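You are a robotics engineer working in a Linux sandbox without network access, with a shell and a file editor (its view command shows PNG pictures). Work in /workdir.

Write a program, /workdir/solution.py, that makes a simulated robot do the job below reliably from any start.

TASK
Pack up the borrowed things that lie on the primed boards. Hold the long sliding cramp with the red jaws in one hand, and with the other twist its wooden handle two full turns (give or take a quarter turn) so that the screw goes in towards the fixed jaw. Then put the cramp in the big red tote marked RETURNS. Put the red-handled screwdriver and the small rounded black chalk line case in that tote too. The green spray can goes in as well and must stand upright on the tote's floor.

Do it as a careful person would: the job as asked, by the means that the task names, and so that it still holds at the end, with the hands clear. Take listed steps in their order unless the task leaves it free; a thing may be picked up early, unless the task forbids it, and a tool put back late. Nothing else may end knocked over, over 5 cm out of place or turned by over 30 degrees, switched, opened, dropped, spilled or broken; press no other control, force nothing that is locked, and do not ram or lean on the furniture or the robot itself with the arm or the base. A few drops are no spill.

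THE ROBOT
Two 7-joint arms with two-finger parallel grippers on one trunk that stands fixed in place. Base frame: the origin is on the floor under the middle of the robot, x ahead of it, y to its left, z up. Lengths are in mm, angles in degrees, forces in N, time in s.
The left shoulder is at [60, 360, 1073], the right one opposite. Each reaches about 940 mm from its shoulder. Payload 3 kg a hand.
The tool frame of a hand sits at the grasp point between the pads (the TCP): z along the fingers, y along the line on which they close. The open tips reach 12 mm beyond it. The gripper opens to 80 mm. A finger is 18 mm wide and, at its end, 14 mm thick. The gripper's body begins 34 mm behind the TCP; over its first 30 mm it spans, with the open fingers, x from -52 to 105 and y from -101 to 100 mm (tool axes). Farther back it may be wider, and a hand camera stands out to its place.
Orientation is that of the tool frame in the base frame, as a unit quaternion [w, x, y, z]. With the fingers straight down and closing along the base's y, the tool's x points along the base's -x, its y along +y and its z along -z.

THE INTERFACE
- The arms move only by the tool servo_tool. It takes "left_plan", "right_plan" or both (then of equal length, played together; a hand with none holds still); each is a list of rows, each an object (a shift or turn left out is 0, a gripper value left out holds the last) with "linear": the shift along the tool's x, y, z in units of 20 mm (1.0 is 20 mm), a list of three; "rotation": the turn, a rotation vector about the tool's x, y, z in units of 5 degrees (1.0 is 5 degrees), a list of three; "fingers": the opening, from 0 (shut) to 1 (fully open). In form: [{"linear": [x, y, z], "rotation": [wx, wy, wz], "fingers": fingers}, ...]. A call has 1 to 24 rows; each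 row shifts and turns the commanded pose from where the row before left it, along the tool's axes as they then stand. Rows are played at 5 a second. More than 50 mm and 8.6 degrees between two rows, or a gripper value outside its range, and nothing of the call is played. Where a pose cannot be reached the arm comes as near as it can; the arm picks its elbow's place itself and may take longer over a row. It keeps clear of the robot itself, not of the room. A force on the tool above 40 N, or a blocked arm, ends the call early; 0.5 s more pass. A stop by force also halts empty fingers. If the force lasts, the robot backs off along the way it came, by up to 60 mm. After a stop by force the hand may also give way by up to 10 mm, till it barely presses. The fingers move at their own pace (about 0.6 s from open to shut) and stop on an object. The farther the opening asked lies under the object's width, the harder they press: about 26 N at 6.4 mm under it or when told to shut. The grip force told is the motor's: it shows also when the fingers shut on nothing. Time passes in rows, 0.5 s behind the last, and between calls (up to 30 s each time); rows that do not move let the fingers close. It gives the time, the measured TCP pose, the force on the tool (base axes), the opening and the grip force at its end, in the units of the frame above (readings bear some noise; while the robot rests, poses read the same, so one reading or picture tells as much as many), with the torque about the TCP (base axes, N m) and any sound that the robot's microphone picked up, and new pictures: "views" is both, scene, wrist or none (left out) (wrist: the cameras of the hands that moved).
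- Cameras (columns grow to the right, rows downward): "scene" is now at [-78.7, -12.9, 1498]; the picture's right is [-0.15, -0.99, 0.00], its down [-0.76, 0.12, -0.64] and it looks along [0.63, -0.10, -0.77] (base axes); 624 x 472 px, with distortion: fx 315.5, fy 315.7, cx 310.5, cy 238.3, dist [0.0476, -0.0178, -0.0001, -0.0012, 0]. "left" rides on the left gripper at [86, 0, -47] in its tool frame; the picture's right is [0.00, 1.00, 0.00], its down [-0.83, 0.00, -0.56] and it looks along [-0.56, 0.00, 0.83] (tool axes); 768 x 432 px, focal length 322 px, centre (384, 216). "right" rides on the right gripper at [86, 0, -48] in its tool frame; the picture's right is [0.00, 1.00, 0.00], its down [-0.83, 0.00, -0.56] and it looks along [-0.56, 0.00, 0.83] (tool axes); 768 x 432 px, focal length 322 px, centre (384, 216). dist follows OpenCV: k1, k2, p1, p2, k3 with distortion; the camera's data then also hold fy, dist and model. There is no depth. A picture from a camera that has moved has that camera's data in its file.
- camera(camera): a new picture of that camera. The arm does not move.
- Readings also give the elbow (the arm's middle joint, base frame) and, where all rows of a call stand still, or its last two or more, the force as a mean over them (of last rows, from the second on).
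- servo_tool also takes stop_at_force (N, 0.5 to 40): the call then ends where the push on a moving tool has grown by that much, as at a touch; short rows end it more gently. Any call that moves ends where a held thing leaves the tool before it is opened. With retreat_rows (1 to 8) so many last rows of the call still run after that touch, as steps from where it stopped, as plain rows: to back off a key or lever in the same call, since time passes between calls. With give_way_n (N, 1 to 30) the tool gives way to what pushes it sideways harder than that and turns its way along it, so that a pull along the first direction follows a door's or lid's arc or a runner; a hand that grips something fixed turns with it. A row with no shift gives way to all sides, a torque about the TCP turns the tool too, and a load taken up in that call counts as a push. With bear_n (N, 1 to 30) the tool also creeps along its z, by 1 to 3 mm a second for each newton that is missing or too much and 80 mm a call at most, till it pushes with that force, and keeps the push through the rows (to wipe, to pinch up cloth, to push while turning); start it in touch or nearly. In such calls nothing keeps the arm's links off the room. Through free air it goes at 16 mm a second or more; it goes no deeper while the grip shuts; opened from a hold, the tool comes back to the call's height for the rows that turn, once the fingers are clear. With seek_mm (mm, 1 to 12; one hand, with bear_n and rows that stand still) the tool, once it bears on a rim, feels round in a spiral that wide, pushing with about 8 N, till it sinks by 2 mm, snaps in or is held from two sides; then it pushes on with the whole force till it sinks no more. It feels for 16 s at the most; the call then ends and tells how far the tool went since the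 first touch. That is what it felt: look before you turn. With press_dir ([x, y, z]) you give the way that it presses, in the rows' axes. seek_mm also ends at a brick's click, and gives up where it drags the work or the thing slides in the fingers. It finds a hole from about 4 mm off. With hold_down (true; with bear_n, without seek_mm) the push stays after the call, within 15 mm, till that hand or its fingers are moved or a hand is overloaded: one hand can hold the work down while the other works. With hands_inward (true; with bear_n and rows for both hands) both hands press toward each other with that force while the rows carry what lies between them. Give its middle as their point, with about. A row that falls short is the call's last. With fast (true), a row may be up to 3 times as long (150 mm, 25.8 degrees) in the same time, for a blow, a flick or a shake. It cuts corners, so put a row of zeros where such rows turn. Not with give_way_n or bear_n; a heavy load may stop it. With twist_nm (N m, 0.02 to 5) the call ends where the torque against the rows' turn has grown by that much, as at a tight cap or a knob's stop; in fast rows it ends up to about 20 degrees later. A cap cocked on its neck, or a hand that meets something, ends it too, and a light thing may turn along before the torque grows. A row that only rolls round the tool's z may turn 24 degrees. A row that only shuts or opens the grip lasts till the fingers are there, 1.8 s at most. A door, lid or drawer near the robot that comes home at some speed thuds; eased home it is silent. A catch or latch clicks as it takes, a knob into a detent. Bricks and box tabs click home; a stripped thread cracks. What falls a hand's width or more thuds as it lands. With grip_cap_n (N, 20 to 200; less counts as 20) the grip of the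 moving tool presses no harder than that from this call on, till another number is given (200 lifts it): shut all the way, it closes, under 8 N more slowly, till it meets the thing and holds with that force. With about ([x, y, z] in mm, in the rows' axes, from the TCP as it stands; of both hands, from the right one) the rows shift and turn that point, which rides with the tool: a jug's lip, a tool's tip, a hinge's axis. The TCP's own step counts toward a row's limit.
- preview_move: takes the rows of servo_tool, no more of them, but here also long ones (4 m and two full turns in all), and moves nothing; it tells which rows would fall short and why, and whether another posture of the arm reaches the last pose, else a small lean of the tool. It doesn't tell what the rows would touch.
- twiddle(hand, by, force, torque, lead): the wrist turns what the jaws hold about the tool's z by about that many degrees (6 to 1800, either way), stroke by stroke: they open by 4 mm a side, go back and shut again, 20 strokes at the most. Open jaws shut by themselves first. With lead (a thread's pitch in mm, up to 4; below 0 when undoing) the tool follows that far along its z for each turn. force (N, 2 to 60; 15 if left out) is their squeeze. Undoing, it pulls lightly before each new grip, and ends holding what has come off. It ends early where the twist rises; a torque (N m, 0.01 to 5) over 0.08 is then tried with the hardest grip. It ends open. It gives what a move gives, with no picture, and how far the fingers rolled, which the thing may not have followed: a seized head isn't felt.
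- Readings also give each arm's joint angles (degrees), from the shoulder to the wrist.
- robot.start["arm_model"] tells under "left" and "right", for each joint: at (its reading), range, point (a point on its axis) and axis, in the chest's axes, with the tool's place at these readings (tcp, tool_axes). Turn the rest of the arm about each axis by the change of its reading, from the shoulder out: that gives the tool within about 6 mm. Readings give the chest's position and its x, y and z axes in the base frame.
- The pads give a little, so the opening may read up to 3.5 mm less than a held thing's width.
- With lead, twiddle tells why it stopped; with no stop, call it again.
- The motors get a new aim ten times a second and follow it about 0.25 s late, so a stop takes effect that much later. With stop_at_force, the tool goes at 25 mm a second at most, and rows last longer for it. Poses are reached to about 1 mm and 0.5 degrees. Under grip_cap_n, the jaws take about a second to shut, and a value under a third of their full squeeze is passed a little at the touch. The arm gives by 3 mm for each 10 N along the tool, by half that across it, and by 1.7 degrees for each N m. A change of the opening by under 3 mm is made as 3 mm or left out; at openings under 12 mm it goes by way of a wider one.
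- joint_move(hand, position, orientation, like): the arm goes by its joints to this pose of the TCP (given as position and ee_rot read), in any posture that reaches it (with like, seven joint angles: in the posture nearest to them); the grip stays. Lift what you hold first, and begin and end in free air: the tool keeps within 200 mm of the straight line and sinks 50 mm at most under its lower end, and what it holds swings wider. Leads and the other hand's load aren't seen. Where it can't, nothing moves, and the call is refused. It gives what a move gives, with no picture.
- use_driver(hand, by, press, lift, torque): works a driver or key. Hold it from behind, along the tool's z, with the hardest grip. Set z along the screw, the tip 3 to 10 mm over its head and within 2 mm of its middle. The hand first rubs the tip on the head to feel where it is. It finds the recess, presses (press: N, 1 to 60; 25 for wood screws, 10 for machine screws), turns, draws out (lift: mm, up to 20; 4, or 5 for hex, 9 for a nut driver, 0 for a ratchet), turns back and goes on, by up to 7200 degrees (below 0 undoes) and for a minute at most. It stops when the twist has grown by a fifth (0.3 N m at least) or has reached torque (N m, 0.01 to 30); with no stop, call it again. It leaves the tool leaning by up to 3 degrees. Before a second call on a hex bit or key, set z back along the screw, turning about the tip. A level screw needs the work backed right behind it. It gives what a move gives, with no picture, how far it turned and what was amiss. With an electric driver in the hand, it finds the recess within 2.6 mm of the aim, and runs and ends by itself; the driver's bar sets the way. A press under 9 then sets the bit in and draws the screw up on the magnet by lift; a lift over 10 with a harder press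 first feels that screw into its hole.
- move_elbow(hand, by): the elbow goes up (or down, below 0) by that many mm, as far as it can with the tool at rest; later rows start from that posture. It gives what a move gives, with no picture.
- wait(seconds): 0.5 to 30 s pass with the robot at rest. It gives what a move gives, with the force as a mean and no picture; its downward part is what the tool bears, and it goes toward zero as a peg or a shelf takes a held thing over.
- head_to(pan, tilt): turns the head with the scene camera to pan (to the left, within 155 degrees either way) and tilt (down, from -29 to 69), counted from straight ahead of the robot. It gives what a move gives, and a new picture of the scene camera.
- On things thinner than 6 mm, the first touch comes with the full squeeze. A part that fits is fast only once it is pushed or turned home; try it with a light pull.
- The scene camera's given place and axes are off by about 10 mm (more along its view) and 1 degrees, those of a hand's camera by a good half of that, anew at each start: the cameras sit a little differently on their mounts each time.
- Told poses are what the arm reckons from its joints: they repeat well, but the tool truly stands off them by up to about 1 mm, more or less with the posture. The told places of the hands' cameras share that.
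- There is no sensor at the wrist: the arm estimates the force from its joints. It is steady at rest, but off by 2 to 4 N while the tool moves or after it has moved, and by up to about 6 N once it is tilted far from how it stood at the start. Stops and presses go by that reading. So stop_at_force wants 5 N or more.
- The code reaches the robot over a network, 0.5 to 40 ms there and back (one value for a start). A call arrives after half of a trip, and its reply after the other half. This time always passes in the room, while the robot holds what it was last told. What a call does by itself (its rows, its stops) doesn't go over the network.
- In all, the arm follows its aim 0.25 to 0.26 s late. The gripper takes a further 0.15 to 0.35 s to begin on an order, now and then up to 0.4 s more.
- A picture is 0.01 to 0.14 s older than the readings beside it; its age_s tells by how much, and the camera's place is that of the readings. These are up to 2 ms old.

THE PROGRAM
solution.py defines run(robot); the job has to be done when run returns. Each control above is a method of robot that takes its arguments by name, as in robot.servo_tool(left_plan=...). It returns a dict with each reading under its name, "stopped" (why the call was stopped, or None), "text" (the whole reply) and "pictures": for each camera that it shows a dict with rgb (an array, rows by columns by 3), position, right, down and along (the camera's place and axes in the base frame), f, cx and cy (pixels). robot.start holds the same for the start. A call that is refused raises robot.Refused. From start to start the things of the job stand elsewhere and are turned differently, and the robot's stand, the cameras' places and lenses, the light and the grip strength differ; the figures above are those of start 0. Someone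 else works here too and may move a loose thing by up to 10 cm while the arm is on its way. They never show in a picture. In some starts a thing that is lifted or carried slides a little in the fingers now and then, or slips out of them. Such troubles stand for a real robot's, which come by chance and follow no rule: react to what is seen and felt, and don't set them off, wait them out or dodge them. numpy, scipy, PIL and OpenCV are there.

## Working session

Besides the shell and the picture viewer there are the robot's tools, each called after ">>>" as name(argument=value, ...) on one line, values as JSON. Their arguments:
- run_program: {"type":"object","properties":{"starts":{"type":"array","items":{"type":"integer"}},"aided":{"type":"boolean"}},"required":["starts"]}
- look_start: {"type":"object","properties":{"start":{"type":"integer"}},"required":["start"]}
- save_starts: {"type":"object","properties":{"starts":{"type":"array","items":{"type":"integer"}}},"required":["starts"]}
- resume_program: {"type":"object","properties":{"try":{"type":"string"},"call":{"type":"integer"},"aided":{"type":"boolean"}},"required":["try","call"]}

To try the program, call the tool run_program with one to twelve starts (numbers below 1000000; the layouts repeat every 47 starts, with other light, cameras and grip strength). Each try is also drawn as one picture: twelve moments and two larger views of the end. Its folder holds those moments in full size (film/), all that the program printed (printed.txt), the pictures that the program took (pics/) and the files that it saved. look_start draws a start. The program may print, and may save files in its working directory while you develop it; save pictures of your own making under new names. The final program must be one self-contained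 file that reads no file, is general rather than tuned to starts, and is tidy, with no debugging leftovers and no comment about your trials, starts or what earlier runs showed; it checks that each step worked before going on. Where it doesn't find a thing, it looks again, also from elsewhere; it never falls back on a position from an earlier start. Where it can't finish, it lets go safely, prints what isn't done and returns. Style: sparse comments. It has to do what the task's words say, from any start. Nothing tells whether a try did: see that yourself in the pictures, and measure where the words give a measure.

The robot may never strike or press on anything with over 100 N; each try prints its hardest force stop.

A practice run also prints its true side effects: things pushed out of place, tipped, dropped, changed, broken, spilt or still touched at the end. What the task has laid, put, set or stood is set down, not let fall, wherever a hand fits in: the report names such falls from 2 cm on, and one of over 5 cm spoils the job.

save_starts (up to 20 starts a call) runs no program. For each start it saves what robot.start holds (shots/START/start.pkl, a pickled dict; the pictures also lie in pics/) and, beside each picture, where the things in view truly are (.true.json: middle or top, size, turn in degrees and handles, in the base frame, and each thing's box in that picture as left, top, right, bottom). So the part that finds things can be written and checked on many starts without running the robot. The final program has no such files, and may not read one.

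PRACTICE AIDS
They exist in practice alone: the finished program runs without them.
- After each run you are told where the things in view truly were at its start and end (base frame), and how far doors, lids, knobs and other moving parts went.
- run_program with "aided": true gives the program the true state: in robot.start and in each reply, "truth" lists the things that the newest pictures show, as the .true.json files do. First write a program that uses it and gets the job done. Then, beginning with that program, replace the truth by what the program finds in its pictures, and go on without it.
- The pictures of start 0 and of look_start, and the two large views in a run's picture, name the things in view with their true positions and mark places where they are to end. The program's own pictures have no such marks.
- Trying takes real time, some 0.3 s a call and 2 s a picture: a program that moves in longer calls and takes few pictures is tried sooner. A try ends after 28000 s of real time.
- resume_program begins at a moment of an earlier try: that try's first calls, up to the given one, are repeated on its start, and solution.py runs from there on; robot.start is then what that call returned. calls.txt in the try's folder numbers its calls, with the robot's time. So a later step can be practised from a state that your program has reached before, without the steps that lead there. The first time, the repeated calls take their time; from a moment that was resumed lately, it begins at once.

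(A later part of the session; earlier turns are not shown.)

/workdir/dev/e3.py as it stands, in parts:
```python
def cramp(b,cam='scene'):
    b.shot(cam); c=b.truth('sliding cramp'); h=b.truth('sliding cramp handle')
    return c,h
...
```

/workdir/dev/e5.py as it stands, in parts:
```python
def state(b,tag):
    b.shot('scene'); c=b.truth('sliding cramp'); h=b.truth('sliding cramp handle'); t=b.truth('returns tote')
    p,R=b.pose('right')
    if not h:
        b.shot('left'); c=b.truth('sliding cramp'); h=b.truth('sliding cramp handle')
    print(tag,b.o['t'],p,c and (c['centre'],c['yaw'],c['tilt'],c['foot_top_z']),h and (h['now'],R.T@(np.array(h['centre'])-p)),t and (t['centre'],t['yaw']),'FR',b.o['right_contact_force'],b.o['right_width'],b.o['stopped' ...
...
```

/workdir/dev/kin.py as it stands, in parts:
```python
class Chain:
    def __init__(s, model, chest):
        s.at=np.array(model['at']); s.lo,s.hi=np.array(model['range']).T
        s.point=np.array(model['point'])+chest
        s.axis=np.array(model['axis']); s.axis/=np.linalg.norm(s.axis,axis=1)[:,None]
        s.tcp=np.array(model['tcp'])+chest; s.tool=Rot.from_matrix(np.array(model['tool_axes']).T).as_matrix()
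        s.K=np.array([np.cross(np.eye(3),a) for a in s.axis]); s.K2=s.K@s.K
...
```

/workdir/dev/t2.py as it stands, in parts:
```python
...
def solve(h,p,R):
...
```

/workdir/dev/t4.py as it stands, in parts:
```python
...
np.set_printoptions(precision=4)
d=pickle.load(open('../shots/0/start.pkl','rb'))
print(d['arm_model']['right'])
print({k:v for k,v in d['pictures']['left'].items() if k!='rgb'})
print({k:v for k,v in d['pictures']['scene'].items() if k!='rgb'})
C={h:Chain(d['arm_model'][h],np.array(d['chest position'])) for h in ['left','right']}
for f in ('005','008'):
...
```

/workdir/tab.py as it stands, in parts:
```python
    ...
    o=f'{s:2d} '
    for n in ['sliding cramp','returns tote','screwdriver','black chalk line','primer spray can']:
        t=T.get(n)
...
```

```bash
mkdir -p /workdir/src; cd /workdir/src; cat > a_geometry.py <<'EOF'
"""Screw the cramp's handle in by two turns, then pack the borrowed things in the RETURNS tote.

Poses are 4x4 matrices in the base frame (mm, degrees); most helpers also take stacks of them.
"""
from collections import namedtuple

import cv2
import numpy as np
from numpy.linalg import inv, norm
from scipy.spatial.transform import Rotation

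X, Y, Z = np.eye(3)
DOWN = np.diag([-1.0, 1.0, -1.0, 1.0])
BOARD = 812.0
HANDS = ('right', 'left')
OTHER = {'left': 'right', 'right': 'left'}
rng = np.random.default_rng(0)


class Setback(Exception):
    """A step did not work out and has to be tried afresh."""


# ---------------------------------------------------------------- geometry

def frame(axes, origin):
    pose = np.eye(4)
    pose[:3, :3], pose[:3, 3] = np.transpose(axes), origin
    return pose


def shift(x=0.0, y=0.0, z=0.0):
    offset = np.stack(np.broadcast_arrays(x, y, z), -1)
    pose = np.tile(np.eye(4), offset.shape[:-1] + (1, 1))
    pose[..., :3, 3] = offset
    return pose


def spin(vector):
    vector = np.asarray(vector, float)
    pose = np.tile(np.eye(4), vector.shape[:-1] + (1, 1))
    turned = Rotation.from_rotvec(vector.reshape(-1, 3), degrees=True).as_matrix()
    pose[..., :3, :3] = turned.reshape(vector.shape + (3,))
    return pose


def turn(axis, degrees):
    return spin(np.asarray(degrees, float)[..., None] * axis)


def rotation_of(pose):
    """Rotation vector in degrees."""
    r = pose[..., :3, :3]
    skew = (r - r.swapaxes(-1, -2))[..., [2, 0, 1], [1, 2, 0]] / 2
    sine = norm(skew, axis=-1, keepdims=True) + 1e-12
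    cosine = (np.trace(r, axis1=-2, axis2=-1)[..., None] - 1) / 2
    return skew / sine * np.degrees(np.arctan2(sine, cosine))


def carried(pose, points):
    return points @ pose[..., :3, :3].swapaxes(-1, -2) + pose[..., None, :3, 3]


def carried_balls(pose, balls):
    centres = carried(pose, balls[:, :3])
    radii = np.broadcast_to(balls[:, 3:], centres.shape[:-1] + (1,))
    return np.concatenate([centres, radii], -1)


def grid(*axes):
    return [values.ravel() for values in np.meshgrid(*axes, indexing='ij')]


def box_gap(balls, boxes):
    """Least distance from a set of balls (x, y, z, radius) to boxes (pose, half sizes)."""
    least = np.full(balls.shape[:-1], 999.0)
    centres = balls[..., :3].reshape(-1, 3).T
    for pose, half in boxes:
        over = np.abs(pose[:3, :3].T @ (centres - pose[:3, 3:])) - np.reshape(half, (3, 1))
        distance = np.sqrt((over.clip(0) ** 2).sum(0)) + over.max(0).clip(max=0)
        least = np.minimum(least, distance.reshape(least.shape))
    return (least - balls[..., 3]).min(-1)


def ball_gap(a, b):
    square = ((a[..., :, None, :3] ** 2).sum(-1) + (b[..., None, :, :3] ** 2).sum(-1)
              - 2 * a[..., :3] @ b[..., :3].swapaxes(-1, -2))
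    return (np.sqrt(square.clip(0)) - a[..., :, None, 3] - b[..., None, :, 3]).min((-1, -2))

EOF
cat > b_things.py <<'EOF'

# ---------------------------------------------------------------- the things

Part = namedtuple('Part', 'colour points')


def block(colour, xs, ys, zs):
    return Part(colour, np.stack(grid(xs, ys, zs), 1).astype(float))


def lathe(colour, profile, axis=0, centre=(0, 0, 0)):
    angle = np.radians(np.arange(0, 360, 15))
    rings = [np.c_[np.full(len(angle), at), r * np.cos(angle), r * np.sin(angle)] for at, r in profile]
    return Part(colour, np.roll(np.vstack(rings), axis, 1) + centre)


def pebble(colour, half, radius):
    up, around = np.radians(grid(np.arange(11.25, 90, 22.5), np.arange(11.25, 90, 22.5)))
    corner = np.subtract(half, radius) + radius * np.c_[
        np.cos(up) * np.cos(around), np.cos(up) * np.sin(around), np.sin(up)]
    signs = np.stack(grid((-1, 1), (-1, 1), (-1, 1)), 1)
    return Part(colour, (signs[:, None] * corner).reshape(-1, 3))


class Thing:
    """A rigid thing made of convex parts, its origin in its middle."""

    def __init__(self, name, parts):
        self.name, self.parts = name, parts
        self.points = np.vstack([part.points for part in parts])
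        self.height = -self.points[:, 2].min()
        self.pose = None
        self.shapes, balls = [], []
        for part in parts:
            low, high = part.points.min(0), part.points.max(0)
            middle, half = (low + high) / 2, (high - low) / 2
            self.shapes.append((shift(*middle), half))
            radius = np.sort(half)[1]
            reach = np.eye(3)[half.argmax()] * (half.max() - radius)
            count = 1 + int(np.ceil(2 * norm(reach) / max(radius, 18)))
            balls += [[*(middle + k * reach), radius] for k in np.linspace(-1, 1, count)]
        self.balls = np.array(balls)

    def boxes(self):
        return [(self.pose @ place, half) for place, half in self.shapes]

    def bottom(self):
        return carried(self.pose, self.points)[:, 2].min()


class Cramp(Thing):
    """x runs from the fixed jaw to the handle, y from the screw to the bar."""
    HOLD = (-36, 30, 0)
    HANDLE = (148, -28, 0)

    def __init__(self):
        axis = (0, -28, 0)
        super().__init__('cramp', [
            block('red', (-210.5, -190), (-42.5, 39.5), (-11, 11)),
            block('red', (49, 71), (-39.5, 42.5), (-11, 11)),
            lathe('wood', [(90, 7), (140, 10.5), (160, 10.5), (170, 7)], centre=axis),
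            block(None, (-190, 204), (21, 39), (-4, 4)),
            block(None, (204, 210.5), (18, 42), (-6, 6)),
            lathe(None, [(20, 8.5), (31, 8.5), (90, 5)], centre=axis)])

    def sites(self):
        """Where fingers may close: point, direction of closing, width, tilts, cost."""
        return [(self.HOLD, Y, 18, (0, 10, 20, 28), 0)]


class Screwdriver(Thing):
    """x runs from the handle to the tip."""

    def __init__(self):
        super().__init__('screwdriver', [
            lathe('red', [(-117, 7), (-110, 13), (-50, 13), (-12, 9)]),
            lathe(None, [(-12, 3.5), (117, 3.5)])])

    def sites(self):
        return [((at, 0, 0), Y, 25, (0, 15, 30, 45), cost) for at, cost in ((-55, 0), (-75, 0.2))]


class ChalkLine(Thing):
    def __init__(self):
        super().__init__('chalk line', [pebble('dark', (35, 20, 22.5), 13)])

    def sites(self):
        tilts = (0, 15, 30, 40, 50, 58)
        askew = [((0, 0, 3), turn(Z, by)[:3, 1], 40, tilts, abs(by) / 20) for by in (0, -15, 15)]
        return askew + [((0, 0, 3), X, 70, tilts, 1.2)]


class Can(Thing):
    def __init__(self):
        super().__init__('spray can', [
            lathe('green', [(10, 28), (90, 28)], axis=2),
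            lathe(None, [(-90, 28), (10, 28)], axis=2)])

    def sites(self):
        return [((0, 0, 90 - depth), turn(Z, by)[:3, 1], 56, tilts, 0) for by in range(0, 180, 15)
                for depth, tilts in ((24, (0,)), (20, (20,)), (15, (35,)), (13, (50, 65, 80)))]


class Tote(Thing):
    INNER = np.array([176.0, 156.0])
    FLOOR, RIM = -96.0, 100.0

    def __init__(self):
        super().__init__('tote', [block('red', (-180, 180), (-160, 160), (-100, 100))])
        self.shapes = ([(shift(x=side * 178), (2, 160, 100)) for side in (-1, 1)]
                       + [(shift(y=side * 158), (180, 2, 100)) for side in (-1, 1)])

    def holds(self, thing):
        points = carried(inv(self.pose) @ thing.pose, thing.points)
        return (np.abs(points[:, :2]) < self.INNER + 12).all() and points[:, 2].max() < self.RIM

EOF
cat > d_arm.py <<'EOF'

# ---------------------------------------------------------------- the arms

PALM = np.array([[0, y, -55, 21] for y in range(-81, 82, 18)]
                + [[0, y, -84, 27] for y in (-76, -38, 0, 38, 76)]
                + [[90, 0, -60, 23], [60, 0, -78, 12], [-34, 0, -58, 21], [0, -65, -130, 27]]
                + [[0, 0, z, 48] for z in range(-135, -256, -30)], float)
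# Back along the forearm from the wrist, aside, radius.
FOREARM = np.array([[0, 0, 58], [0, 40, 58], [0, 82, 56], [45, 95, 42], [80, 90, 38], [115, 82, 39],
                    [150, 68, 44], [185, 45, 54], [225, 5, 64], [290, 0, 66]], float)


def finger_balls(opening):
    return np.array([[0, side * (opening / 2 + out), z, radius] for side in (-1, 1)
                     for out, z, radius in ((6, 3, 9), (8, -10, 10), (13, -24, 13))], float)


class Arm:
    """Kinematics of one arm, for stacks of joint angles."""

    def __init__(self, start, hand):
        model = start['arm_model'][hand]
        chest = frame(start['chest axes'], start['chest position'])
        self.zero = np.array(model['at'])
        self.low, self.high = np.array(model['range'], float).T
        self.low[3] = max(self.low[3], 24)
        self.points = carried(chest, np.array(model['point']))
        self.axes = np.array(model['axis']) @ chest[:3, :3].T
        self.axes /= norm(self.axes, axis=1, keepdims=True)
        self.skews = np.array([np.cross(np.eye(3), axis) for axis in self.axes])
        self.tool = chest @ frame(model['tool_axes'], model['tcp']) @ np.eye(4)
        self.tool[:3, :3] = Rotation.from_matrix(self.tool[:3, :3]).as_matrix()
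        self.shoulder = self.points[0]
        self.side = self.axes[0, 2]
        self.parked = np.array([-25.0, -35, 0, 115, 0, 80, -25])

    def fk(self, q):
        """Tool poses, and a point on each joint's axis with that axis."""
        angle = np.radians(np.reshape(q, (-1, 7)) - self.zero)[..., None, None]
        turns = np.eye(3) + np.sin(angle) * self.skews + (1 - np.cos(angle)) * (self.skews @ self.skews)
        pose = np.tile(np.eye(4), (len(angle), 1, 1))
        points, axes = np.empty((2, len(angle), 7, 3))
        for i in range(7):
            points[:, i] = pose[:, :3, :3] @ self.points[i] + pose[:, :3, 3]
            axes[:, i] = pose[:, :3, :3] @ self.axes[i]
            pose[:, :3, :3] = pose[:, :3, :3] @ turns[:, i]
            pose[:, :3, 3] = points[:, i] - pose[:, :3, :3] @ self.points[i]
        return pose @ self.tool, points, axes

    def ik(self, goal, q, steps, relax=False):
        """Least joint motion from q to the goals, as the servo makes it; relax also shuns the limits."""
        for step in range(steps + 1):
            tool, points, axes = self.fk(q)
            miss = goal[:, :3, 3] - tool[:, :3, 3]
            askew = rotation_of(goal[:, :3, :3] @ tool[:, :3, :3].swapaxes(1, 2))
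            if step == steps:
                return q, norm(miss, axis=1) + 3 * norm(askew, axis=1)
            error = np.hstack([miss / 300, np.radians(askew)])
            columns = np.concatenate([np.cross(axes, tool[:, None, :3, 3] - points) / 300, axes], 2)
            rows = columns.swapaxes(1, 2)
            ease = np.zeros_like(q)
            if relax and step < steps - 6:
                ease = -0.3 * ((2 * q - self.high - self.low) / (self.high - self.low)) ** 7
                ease[:, 3] = 0
                error -= (rows @ ease[..., None])[..., 0]
            pull = np.linalg.solve(rows @ columns + 5e-4 * np.eye(6), error[..., None])
            change = ease + (columns @ pull)[..., 0]
            change /= np.maximum(1, np.abs(change).max(1, keepdims=True) / 0.4)
            q = np.clip(q + np.degrees(change), self.low, self.high)

    def seeds(self, goal):
        """Five postures for each goal, with the elbow in different places."""
        offset = goal[:, :3, 3] - self.shoulder
        bearing = self.side * np.degrees(np.arctan2(offset[:, 1], offset[:, 0]))
        stretch = norm(offset, axis=1)[:, None]
        swivel = np.array([0, -35, 35, -70, 70])
        q = np.zeros((len(goal), 5, 7))
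        q[..., 0], q[..., 2] = bearing[:, None] - 0.7 * swivel, swivel
        q[..., 1] = np.interp(stretch, (400, 900), (10, 60))
        q[..., 3] = np.interp(stretch, (400, 900), (135, 60))
        q[..., 4], q[..., 5] = -0.5 * swivel, 110
        q = q.reshape(-1, 7)
        tool, _, axes = self.fk(q)
        left = inv(tool) @ np.repeat(goal, 5, 0)
        roll = np.degrees(np.arctan2(left[:, 1, 0] - left[:, 0, 1], left[:, 0, 0] + left[:, 1, 1]))
        roll *= np.sign((axes[:, 6] * tool[:, :3, 2]).sum(1))
        middle = (self.low[6] + self.high[6]) / 2
        q[:, 6] = (roll - middle + 180) % 360 - 180 + middle
        return np.clip(q, self.low, self.high)

    def in_reach(self, goal):
        shoulder = carried(inv(goal), self.shoulder[None])[..., 0, :]
        return np.hypot(shoulder[..., 2] + 207, np.hypot(shoulder[..., 0], shoulder[..., 1]) - 88) < 719

    def balls(self, q, at_tool):
        """Balls that cover the arm, followed by the given ones that ride on the tool."""
        tool, points, axes = self.fk(q)
        elbow, wrist = points[:, 3:4], points[:, 4:5]
        back = axes[:, 4:5] * np.sign((axes[:, 4:5] * (elbow - wrist)).sum(2, keepdims=True))
        centres = np.concatenate([
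            wrist + FOREARM[:, :1] * back + FOREARM[:, 1:2] * axes[:, 5:6],
            (wrist + carried(tool, -207 * Z[None])) / 2,
            elbow + [[-45], [45]] * axes[:, 3:4],
            self.shoulder + 0.75 * (points[:, 2:3] - self.shoulder)], 1)
        radii = np.broadcast_to(np.r_[FOREARM[:, 2], 56, 66, 66, 70][:, None], centres.shape[:2] + (1,))
        links = np.concatenate([centres, radii], 2)
        balls = np.concatenate([links, carried_balls(tool, at_tool)], 1)
        return balls.reshape(np.shape(q)[:-1] + balls.shape[1:])

EOF
cat > ../dev/t5.py <<'EOF'
import pickle,time
exec(open('../src/a_geometry.py').read()); exec(open('../src/b_things.py').read()); exec(open('../src/d_arm.py').read())
np.set_printoptions(precision=1,suppress=True,linewidth=150)
d=pickle.load(open('../shots/0/start.pkl','rb'))
for h in HANDS:
    a=Arm(d,h); print(a.side,a.fk(a.parked)[0][0].round(2))
    n=300
    g=shift(rng.uniform(350,950,n),rng.uniform(-300,300,n),rng.uniform(830,1200,n))@turn(Z,rng.uniform(-60,60,n))@turn(Y,rng.uniform(-60,20,n))@turn(Z,rng.uniform(-180,180,n))@DOWN
    ok=a.in_reach(g); t=time.time()
    q,e=a.ik(np.repeat(g,5,0),a.seeds(g),24,True); e=e.reshape(n,5)
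    print(time.time()-t,ok.sum(),(e.min(1)<1)[ok].mean(),(e.min(1)<1)[~ok].sum(),(e<1)[ok].mean(0)*100)
    q2,e2=a.ik(np.repeat(g,40,0),rng.uniform(a.low,a.high,(n*40,7)),60,True); print((e2.reshape(n,40).min(1)<1)[ok].mean())
    t=time.time(); b=a.balls(q,PALM); x=box_gap(b,[(np.eye(4),(1,2,3))]*18); print(time.time()-t); t=time.time(); ball_gap(b,b[0]); print(time.time()-t,b.shape)
EOF
cd ../dev; python3 t5.py
```

```text
1.0 [[  -0.9    0.     0.3  426. ]
 [  -0.     1.    -0.1 -530.9]
 [  -0.3   -0.1   -0.9 1362.6]
 [   0.     0.     0.     1. ]]
0.2554440498352051 196 0.9897959183673469 1 [94.9 93.9 95.9 93.4 92.9]
1.0
0.04555487632751465
0.23624730110168457 (1500, 38, 4)
-1.0 [[  -0.9   -0.     0.3  426. ]
 [   0.     1.     0.1  530.3]
 [  -0.3    0.1   -0.9 1362.7]
 [   0.     0.     0.     1. ]]
0.21613740921020508 214 0.9906542056074766 0 [93.5 95.3 94.4 94.9 93. ]
1.0
0.04328441619873047
0.13911652565002441 (1500, 38, 4)
```

```bash
cd /workdir/src; python3 - <<'EOF'
s=open('d_arm.py').read()
s=s.replace("frame(model['tool_axes'], model['tcp']) @ np.eye(4)","frame(model['tool_axes'], model['tcp'])")
s=s.rstrip('\n')+'''


class Rig:
    """The robot's controls, in terms of poses."""

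    def __init__(self, robot):
        self.robot, self.state = robot, dict(robot.start)
        self.arms = {hand: Arm(robot.start, hand) for hand in HANDS}

    def call(self, control, **arguments):
        try:
            self.state.update(getattr(self.robot, control)(**arguments))
        except self.robot.Refused as refusal:
            raise Setback(f'{control} was refused: {refusal}') from None
        return self.state['stopped']

    def tool(self, hand):
        axes = Rotation.from_quat(np.roll(self.state[f'{hand}_ee_rot'], -1)).as_matrix().T
        return frame(axes, self.state[f'{hand}_position'])

    def joints(self, hand):
        return np.array(self.state[f'{hand}_joint angles'])

    def width(self, hand):
        return self.state[f'{hand}_width']

    def force(self, hand):
        return np.array(self.state[f'{hand}_contact_force'])

    def play(self, hand, rows, **options):
        for first in range(0, len(rows), 24):
            stopped = self.call('servo_tool', **{f'{hand}_plan': rows[first:first + 24]}, **options)
            if stopped:
                return stopped
        return None

    def grip(self, hand, opening):
        self.play(hand, [{'fingers': float(np.clip(opening / 80, 0, 1))}])

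    def line(self, hand, *goals, step=25.0, angle=6.0, **options):
        """Straight through the goals; returns why it stopped short, if it did."""
        rows, pose = [], self.tool(hand)
        for goal in goals:
            move = inv(pose) @ goal
            vector, offset = rotation_of(move), move[:3, 3]
            count = int(max(norm(offset) / step, norm(vector) / angle)) + 1
            for k in range(count):
                linear = offset @ spin(vector * k / count)[:3, :3] / count
                rows.append({'linear': (linear / 20).tolist(), 'rotation': (vector / count / 5).tolist()})
            pose = goal
        return self.play(hand, rows, **options)

    def swing(self, hand, q):
        """By the joints to this posture."""
        tool = self.arms[hand].fk(q)[0][0]
        orientation = np.roll(Rotation.from_matrix(tool[:3, :3]).as_quat(), 1)
        return self.call('joint_move', hand=hand, position=tool[:3, 3].tolist(),
                         orientation=orientation.tolist(), like=q.tolist())

'''
open('d_arm.py','w').write(s)
EOF
cat > e_plan.py <<'EOF'

# ---------------------------------------------------------------- planning

Grip = namedtuple('Grip', 'thing pose width')  # pose: the tool in the thing's frame
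Plan = namedtuple('Plan', 'merit grip path q')
TRUNK = (shift(-120, 0, 1100), (90, 110, 600))
NOTHING = np.empty((0, 4))
STROKE = 90


def best(plans):
    return max(filter(None, plans), key=lambda plan: plan.merit, default=None)


def opening_for(width):
    return min(width + 32, 80)


def load_of(grip):
    return carried_balls(inv(grip.pose), grip.thing.balls) if grip else NOTHING


class Space:
    """One arm among what it has to keep clear of."""

    def __init__(self, arm, boxes, balls):
        self.arm, self.boxes, self.balls = arm, boxes + [TRUNK], balls

    def gap(self, balls):
        return np.minimum(box_gap(balls, self.boxes), ball_gap(balls, self.balls))

    def clearance(self, q, tip, low=False):
        """tip holds the balls of fingers and load; with low, these may touch the boards."""
        balls = self.arm.balls(q, np.vstack([PALM, tip]))
        raised = balls[..., :-len(tip), :] if low else balls
        own = ball_gap(balls[..., 11:14, :], balls[..., 14:, :])
        return np.minimum(np.minimum(self.gap(balls), own), (raised[..., 2] - raised[..., 3]).min(-1) - BOARD)

    def trace(self, paths, anchor, tip):
        """For each tool path, the best joint path and its merit, which is -inf where there is none."""
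        arm, length = self.arm, paths.shape[1]
        goals = np.repeat(paths, 5, 0)
        q, miss = np.zeros((len(goals), length, 7)), np.zeros((len(goals), length))
        q[:, anchor], miss[:, anchor] = arm.ik(goals[:, anchor], arm.seeds(paths[:, anchor]), 26, True)
        for i in [*range(anchor + 1, length), *range(anchor - 1, -1, -1)]:
            q[:, i], miss[:, i] = arm.ik(goals[:, i], q[:, i - np.sign(i - anchor)], 5)
        slack = np.minimum(q - arm.low, arm.high - q).min((1, 2))
        sound = (miss.max(1) < 1.5) & (slack > 4) & (np.abs(np.diff(q, axis=1)).max((1, 2), initial=0) < 45)
        room = np.full(len(q), -1.0)
        if sound.any():
            room[sound] = self.clearance(q[sound], tip, low=True).min(1)
        strain = np.abs(q[:, anchor, [2, 4]]).sum(1) / 400
        merit = np.where(room > 0, np.sqrt(room.clip(0, 20) / 20) + np.sqrt(slack.clip(0, 25) / 25) - strain, -np.inf)
        chosen = 5 * np.arange(len(paths)) + merit.reshape(-1, 5).argmax(1)
        return q[chosen], merit[chosen]

    def choose(self, paths, anchor, tip, bonus=0.0, grip=None):
        """The best of the paths as a plan, or None."""
        keep = self.arm.in_reach(paths).all(1)
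        if not keep.any():
            return None
        q, merit = self.trace(paths[keep], anchor, tip)
        merit += np.broadcast_to(bonus, keep.shape)[keep]
        i = merit.argmax()
        return Plan(merit[i], grip, paths[keep][i], q[i]) if np.isfinite(merit[i]) else None

    def route(self, start, goal, tip, laden):
        """Postures that lead from start to goal through free air."""
        ends = np.array([start, goal])
        near = self.clearance(ends, tip)
        share = np.linspace(0, 1, 25)
        wanted = np.minimum(40, np.minimum(near[0] - 1 + 150 * share, near[1] - 1 + 150 * share[::-1]))
        weights = np.array([np.interp(share, np.linspace(0, 1, 4), corner) for corner in np.eye(4)]).T
        straight = np.linspace(start, goal, 4)
        spread = np.array([1, 1.2, 1, 1, 0.7, 0.7, 0.5]) * np.array([0, 1, 1, 0])[:, None]
        tries = straight[None]
        for size in (30, 25, 15, 10, 0):
            q = weights @ tries
            short = (wanted - self.clearance(q, tip)).clip(0).max(1)
            cost = norm(np.diff(tries, axis=1), axis=2).sum(1) + 10 * short
            if laden:
                up = self.arm.fk(q)[0][:, 2, :3].reshape(len(q), -1, 3)
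                sway = norm(up - np.linspace(up[0, 0], up[0, -1], len(share)), axis=2).max(1)
                cost += 500 * (sway - 0.3).clip(0)
            i = cost.argmin()
            if short[i] < 3 and len(tries) == 1:
                return ends[1:]
            if not size:
                break
            noise = rng.normal(size=(70, 4, 7)) * 0.6 + rng.normal(size=(70, 1, 7))
            noise *= spread * size * rng.uniform(0.2, 1, (70, 1, 1))
            noise[0] = 0
            tries = tries[i] + noise
            tries[:, 1:3] = tries[:, 1:3].clip(self.arm.low + 6, self.arm.high - 6)
        if self.clearance(q[i], tip).min() < min(8, near.min() - 3):
            raise Setback('there is no free way for the arm')
        return tries[i, 1:]


def grips_on(thing):
    """All ways to take the thing as it lies, each with its cost."""
    grips, bottom = [], thing.bottom()
    for point, closing, width, tilts, cost in thing.sites():
        point = carried(thing.pose, np.array([point], float))[0]
        closing = thing.pose[:3, :3] @ closing
        yaw = np.degrees(np.arctan2(-closing[0], closing[1]))
        for tilt, flip in zip(*grid(sorted({*tilts, *np.negative(tilts)}), (0, 180))):
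            tool = shift(*point) @ turn(Z, yaw + flip) @ turn(Y, tilt) @ DOWN
            sine, cosine = abs(tool[2, 0]), abs(tool[2, 2])
            too_low = max(bottom + 1.5 + 12 * cosine + 9 * sine - point[2], 0)
            pose = inv(thing.pose) @ tool @ shift(z=-too_low / max(cosine, 0.5))
            if ball_gap(carried_balls(pose, PALM), thing.balls) > 3:
                grips.append((Grip(thing, pose, width), cost + (tilt / 80) ** 2))
    return grips


def pick_paths(tool):
    """In along the fingers, then straight up; the grasp is the fourth pose."""
    tool = tool[..., None, :, :]
    return np.concatenate([tool @ shift(z=[-90, -55, -25, 0]), shift(z=[35, 75, 120]) @ tool], -3)


def pick_plans(space, thing):
    options = [(grip, cost) for grip, cost in grips_on(thing) if space.arm.in_reach(thing.pose @ grip.pose)]
    plans = []
    for width in {grip.width for grip, _ in options}:
        alike = [option for option in options if option[0].width == width]
        paths = pick_paths(thing.pose @ np.array([grip.pose for grip, _ in alike]))
        q, merit = space.trace(paths, 3, finger_balls(opening_for(width)))
        plans += [Plan(merit[i] - cost, grip, paths[i], q[i])
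                  for i, (grip, cost) in enumerate(alike) if np.isfinite(merit[i])]
    return sorted(plans, key=lambda plan: -plan.merit)


def put_plan(space, picks, rests, rise, cost):
    """The best pick together with a way straight down to a resting pose, as a pair of plans.

    rests are poses to start the search from; cost rates any pose near them.
    """
    thing = picks[0].grip.thing
    grips = np.array([pick.grip.pose for pick in picks])
    merits = np.array([pick.merit for pick in picks])
    fingers = finger_balls(max(pick.grip.width for pick in picks) + 14)
    used = rng.integers(len(picks), size=len(rests))
    found = []
    for size in (14, 7, 3, 0):
        tool = rests @ grips[used]
        keep = space.arm.in_reach(tool @ shift(z=3))
        rests, used, tool = rests[keep], used[keep], tool[keep]
        if not keep.any():
            break
        hand = carried_balls(tool, np.vstack([PALM, fingers]))
        load = carried_balls(rests, thing.balls)
        load = np.concatenate([load + [0, 0, lift, 0] for lift in (0, 25, 50, 75)], 1)
        hand_room, load_room = box_gap(hand, space.boxes), box_gap(load, space.boxes)
        value = merits[used] - cost(rests) + np.minimum(hand_room, 25) / 25 + np.minimum(load_room, 30) / 30
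        value += np.minimum(hand_room, load_room - 2).clip(max=6) / 4
        top = np.argsort(-value)[:30]
        found += [(value[i], used[i], tool[i]) for i in top[:20] if min(hand_room[i], load_room[i] - 2) > 0]
        again = np.repeat(top, 25)
        x, y, yaw = rng.normal(size=(3, len(again))) * size
        rests, used = shift(x, y) @ rests[again] @ turn(Z, 0.7 * yaw), used[again]
    if not found:
        return None
    value, used, tool = map(np.array, zip(*found))
    paths = shift(z=rise * np.array([1, 0.75, 0.5, 0.3, 0.12, 0])) @ tool[:, None]
    q, merit = space.trace(paths, 5, fingers)
    i = (merit + value).argmax()
    if np.isfinite(merit[i]):
        return picks[used[i]], Plan(merit[i] + value[i], picks[used[i]].grip, paths[i], q[i])
    return None


def cramp_rests(tote, cramp):
    """The cramp is too long to lie flat: its fixed jaw goes into a corner, then its end is lowered."""
    paths = []
    for half in (0, 180):
        poses = []
        for pitch, gap, height in ((30, 22, 235), (30, 22, 120), (30, 22, 14), (30, 2, 6), (24, 2, 1),
                                   (18, 2, 0), (13, 2, 0), (7, 2, 0)):
            tilted = turn(Z, 35.8) @ turn(Y, -pitch)
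            corner = carried(tilted, cramp.points).min(0)
            poses.append(shift(*(np.r_[gap - tote.INNER, tote.FLOOR + height] - corner)) @ tilted)
        paths.append(tote.pose @ turn(Z, half) @ poses)
    return np.array(paths)


def twist_paths(cramp_pose, middle):
    """In to the handle, one stroke, and out again."""
    angles = np.add.outer(middle, STROKE * np.array([0.5, 0.5, 0.5, 0.25, 0, -0.25, -0.5, -0.5, -0.5]))
    away = shift(z=[-90, -45, 0, 0, 0, 0, 0, -45, -90])
    return cramp_pose[..., None, :, :] @ shift(*Cramp.HANDLE) @ turn(X, angles + 180) @ away


def twist_plan(holder, twister, grip):
    """Where one hand is to hold the cramp so that the other can work its handle."""
    x, y, z, yaw, roll, middle = rng.uniform((340, -60, 1010, 60, 15, 65), (480, 160, 1130, 130, 65, 115), (160, 6)).T
    poses = shift(x, y, z) @ turn(Z, yaw) @ turn(X, -roll)
    held, held_merit = holder.trace((poses @ grip.pose)[:, None], 0, np.vstack([finger_balls(18), load_of(grip)]))
    top = np.argsort(-held_merit)[:60]
    q, merit = twister.trace(twist_paths(poses[top], middle[top]), 4, finger_balls(80))
    apart = ball_gap(twister.arm.balls(q, PALM), holder.arm.balls(held[top], PALM)).min(1)
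    merit += held_merit[top] + np.where(apart > 15, np.minimum(apart, 60) / 50, -np.inf) - (z[top] - 1010) / 400
    i = merit.argmax()
    return Plan(merit[i], grip, poses[top[i]] @ grip.pose, held[top[i]]) if np.isfinite(merit[i]) else None

EOF
cat > ../dev/load.py <<'EOF'
import pickle,time,json,glob,sys
for f in sorted(glob.glob('/workdir/src/[a-f]_*.py')): exec(compile(open(f).read(),f,'exec'))
np.set_printoptions(precision=1,suppress=True,linewidth=170)
NAMES={'sliding cramp':'cramp','screwdriver':'screwdriver','black chalk line':'chalk line','primer spray can':'spray can','returns tote':'tote'}
def true_poses(T):
    out={}
    for t in T:
        n=NAMES.get(t['name'])
        if n: out[n]=shift(*t['centre'])@turn(Z,t['yaw']+(90 if n=='tote' else 0))
    return out
def start(s):
    d=pickle.load(open(f'/workdir/shots/{s}/start.pkl','rb'))
    return d,true_poses(json.load(open(f'/workdir/shots/{s}/pics/000_scene.true.json'))['things'])
EOF
cat > ../dev/t6.py <<'EOF'
exec(open('load.py').read())
def tilt(T): return np.degrees(np.arctan2(-T[0,2],-T[2,2]))
for s in map(int,sys.argv[1:]):
    d,P=start(s); arms={h:Arm(d,h) for h in HANDS}
    things=[Cramp(),Screwdriver(),ChalkLine(),Can(),Tote()]; cramp,drv,chalk,can,tote=things
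    for t in things: t.pose=P[t.name]
    cols=np.array([[*(a.shoulder-k*Z),95] for a in arms.values() for k in (0,110,220)])
    def space(h,skip,parked=True):
        o=arms[OTHER[h]]
        return Space(arms[h],[b for t in things if t is not skip for b in t.boxes()],np.vstack([cols,o.balls(o.parked,PALM)]) if parked else cols)
    t0=time.time()
    picks=pick_plans(space('right',cramp),cramp); print('start',s,len(picks),round(time.time()-t0,1))
    for p in picks:
        sp=space('right',cramp); rests=cramp_rests(tote,cramp)
        q,m=sp.trace(rests@p.grip.pose,4,finger_balls(32)); cl=sp.clearance(q,finger_balls(32),True).min(1)
        t0=time.time(); tw=twist_plan(space('right',cramp,0),space('left',cramp,0),p.grip)
        print(' tilt %3.0f flip %2.0f pick %.2f'%(tilt(p.grip.pose),p.grip.pose[0,0],p.merit),'tote',m*100,cl,'twist',tw and (round(tw.merit,2),tw.path[:3,3],tw.q[0].round().astype(int)),round(time.time()-t0,1))
EOF
cd ../dev; python3 t6.py 0 1 27 28
```

```text
start 0 10 0.2
 tilt  -0 flip -1 pick 2.00 tote [95.3 -inf] [ 1.8 23. ] twist (np.float64(4.96), array([320.9,  60.4, 995.2]), array([ 64,  -3,   4, 137, -47,  53,  26])) 0.5
 tilt  -0 flip  1 pick 1.98 tote [-inf -inf] [-21.5  20.9] twist (np.float64(4.79), array([ 336.2,   34.7, 1030.6]), array([  62,  -12,   -1,  142,  -38,   46, -176])) 0.3
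 tilt -10 flip  1 pick 1.96 tote [-inf -inf] [ -45.3 -147.6] twist (np.float64(4.86), array([ 457.3,  -65.8, 1042.8]), array([ 34, -14,   1, 144,  21,  34,  69])) 0.4
 tilt -10 flip -1 pick 1.95 tote [-inf -inf] [ -33.7 -169.3] twist (np.float64(4.99), array([ 386.3,  -31.4, 1032.2]), array([ 46, -19,  -1, 151,   4,  29, -69])) 0.4
 tilt  10 flip  1 pick 1.95 tote [122.7 198.6] [ 6.2 38.7] twist (np.float64(4.87), array([348.6, -12.3, 995.3]), array([  58,   -8,    6,  144,  -55,   59, -154])) 0.3
 tilt  10 flip -1 pick 1.95 tote [184.3 162.3] [15.4 25.3] twist (np.float64(4.94), array([ 329.1,   99.2, 1037.1]), array([ 64,   0,   2, 126, -29,  58,  -9])) 0.4
 tilt -20 flip  1 pick 1.89 tote [-inf -inf] [-56.5   4. ] twist (np.float64(4.89), array([ 469.1,  -35.4, 1049.4]), array([ 36, -10,   0, 139,  31,  34,  73])) 0.4
 tilt  20 flip -1 pick 1.85 tote [199.4 123.9] [30.5 10.3] twist (np.float64(4.86), array([ 373.6,   17.8, 1035.4]), array([ 56,  -7,   4, 136, -43,  57, -10])) 0.4
 tilt -28 flip  1 pick 1.81 tote [-inf -inf] [ -39.1 -139.8] twist (np.float64(4.86), array([ 449.7,   89.4, 1048.7]), array([ 48,   0,   0, 130,  46,  26,  67])) 0.4
 tilt  28 flip -1 pick 1.76 tote [199.5  -inf] [ 23.5 -25.7] twist (np.float64(4.81), array([ 381.3,   82.5, 1039.8]), array([ 62,   1,   3, 126, -48,  58, -19])) 0.4
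start 1 10 0.1
 tilt  -0 flip  1 pick 2.00 tote [-inf -inf] [-21.4  20.9] twist (np.float64(4.91), array([ 339.2,   73.2, 1015. ]), array([  61,   -5,    4,  139,  -63,   45, -158])) 0.3
 tilt -10 flip  1 pick 1.97 tote [-inf -inf] [-44.5   7.6] twist (np.float64(5.0), array([ 436.8,   66.2, 1028.8]), array([ 47,  -2,   2, 136,  12,  23,  92])) 0.4
 tilt  10 flip  1 pick 1.95 tote [121.8 198.3] [ 6.1 38.7] twist (np.float64(4.98), array([ 353.3,   18.2, 1002.3]), array([  58,  -10,    1,  145,  -53,   42, -178])) 0.4
 tilt -20 flip  1 pick 1.91 tote [-inf -inf] [ -36.6 -138.8] twist (np.float64(4.95), array([ 472.8,  106.9, 1009.7]), array([ 45,   8,   4, 126,  44,  22,  57])) 0.4
 tilt -28 flip  1 pick 1.84 tote [-inf -inf] [-34.7 -17.5] twist (np.float64(4.97), array([ 348.3,  112.4, 1008.5]), array([  47,   -1,    6,  140,  -64,    7, -155])) 0.4
 tilt  -0 flip -1 pick 1.68 tote [119.1  -inf] [ 5.7 23. ] twist (np.float64(4.9), array([ 448.5,  -37.4, 1041.4]), array([ 39, -13,   1, 144,  -4,  30, -80])) 0.4
 tilt -10 flip -1 pick 1.67 tote [-inf -inf] [-31.   17.6] twist (np.float64(5.03), array([ 404.8,   72. , 1008. ]), array([ 48,  -2,   2, 140, -39,  18, -15])) 0.4
 tilt  10 flip -1 pick 1.65 tote [188.  157.1] [17.  25.3] twist (np.float64(4.99), array([ 448. ,   97.3, 1005.9]), array([ 54,   8,  -2, 124, -32,  38, -37])) 0.4
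 tilt  20 flip -1 pick 1.60 tote [199.2 121.1] [27.9 12. ] twist (np.float64(4.88), array([ 397.6,  -85.6, 1046. ]), array([ 43, -18,   5, 144, -30,  56, -35])) 0.4
 tilt  28 flip -1 pick 1.54 tote [193.9  -inf] [ 17.9 -24.2] twist (np.float64(4.93), array([ 376.5,  108.9, 1008.9]), array([ 67,  14,   2, 114, -47,  74,   6])) 0.4
start 27 9 0.1
 tilt  -0 flip  1 pick 1.92 tote [137.7 174.6] [14.6 16.2] twist (np.float64(4.87), array([ 337.1,  106.1, 1051.2]), array([  65,   -6,   -1,  134,  -41,   40, -186])) 0.4
 tilt -10 flip  1 pick 1.88 tote [86.4 -inf] [1.3 1.3] twist (np.float64(4.96), array([ 380.9,   16.7, 1008.8]), array([  44,  -11,    5,  149,  -61,   19, -171])) 0.4
 tilt -20 flip  1 pick 1.84 tote [-inf -inf] [-15.1 -12.2] twist (np.float64(4.96), array([ 457.6,  -29.6, 1014.5]), array([ 43,  -8,  -2, 146,  40,  20,  67])) 0.4
 tilt  10 flip -1 pick 1.83 tote [182.8 116.7] [18.1 14.3] twist (np.float64(5.01), array([ 403.9,  -26.8, 1014.2]), array([ 45, -11,   4, 143, -32,  42, -25])) 0.4
 tilt  10 flip  1 pick 1.83 tote [100.6 197.1] [ 9.6 26.9] twist (np.float64(4.85), array([ 365. ,  108.8, 1019.5]), array([  68,    8,    3,  123,  -60,   67, -153])) 0.4
 tilt  -0 flip -1 pick 1.82 tote [156.1  -inf] [12.1 23. ] twist (np.float64(5.03), array([ 441.7,  -39.1, 1018.3]), array([ 40, -11,   0, 144,  -5,  31, -78])) 0.4
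 tilt -28 flip  1 pick 1.76 tote [-inf -inf] [ -34.7 -140.7] twist (np.float64(4.92), array([ 410.5,  107.4, 1004. ]), array([ 64,   3,  -7, 138,  38,   4,  98])) 0.4
 tilt  20 flip -1 pick 1.76 tote [181.4 138.7] [18.3 30.5] twist (np.float64(4.98), array([ 458.2,   73.2, 1009.3]), array([ 54,  10,   0, 117, -32,  55, -34])) 0.4
 tilt  28 flip -1 pick 1.71 tote [171.2 140.9] [24.5 36.8] twist (np.float64(4.73), array([ 343.1,  -84.6, 1069.9]), array([ 53, -18,   8, 141, -36,  78,  -2])) 0.4
start 28 2 0.0
 tilt  28 flip -1 pick 1.23 tote [199.9  -inf] [ 36.8 -30. ] twist (np.float64(4.77), array([ 462. ,   83. , 1071.1]), array([ 56,   9,   1, 110, -38,  66, -34])) 0.4
 tilt  20 flip -1 pick 1.22 tote [199.9  -inf] [30.5 -4.6] twist (np.float64(4.94), array([ 347.6,   71.4, 1031.7]), array([ 62,  -1,   3, 128, -37,  59, -15])) 0.4
```

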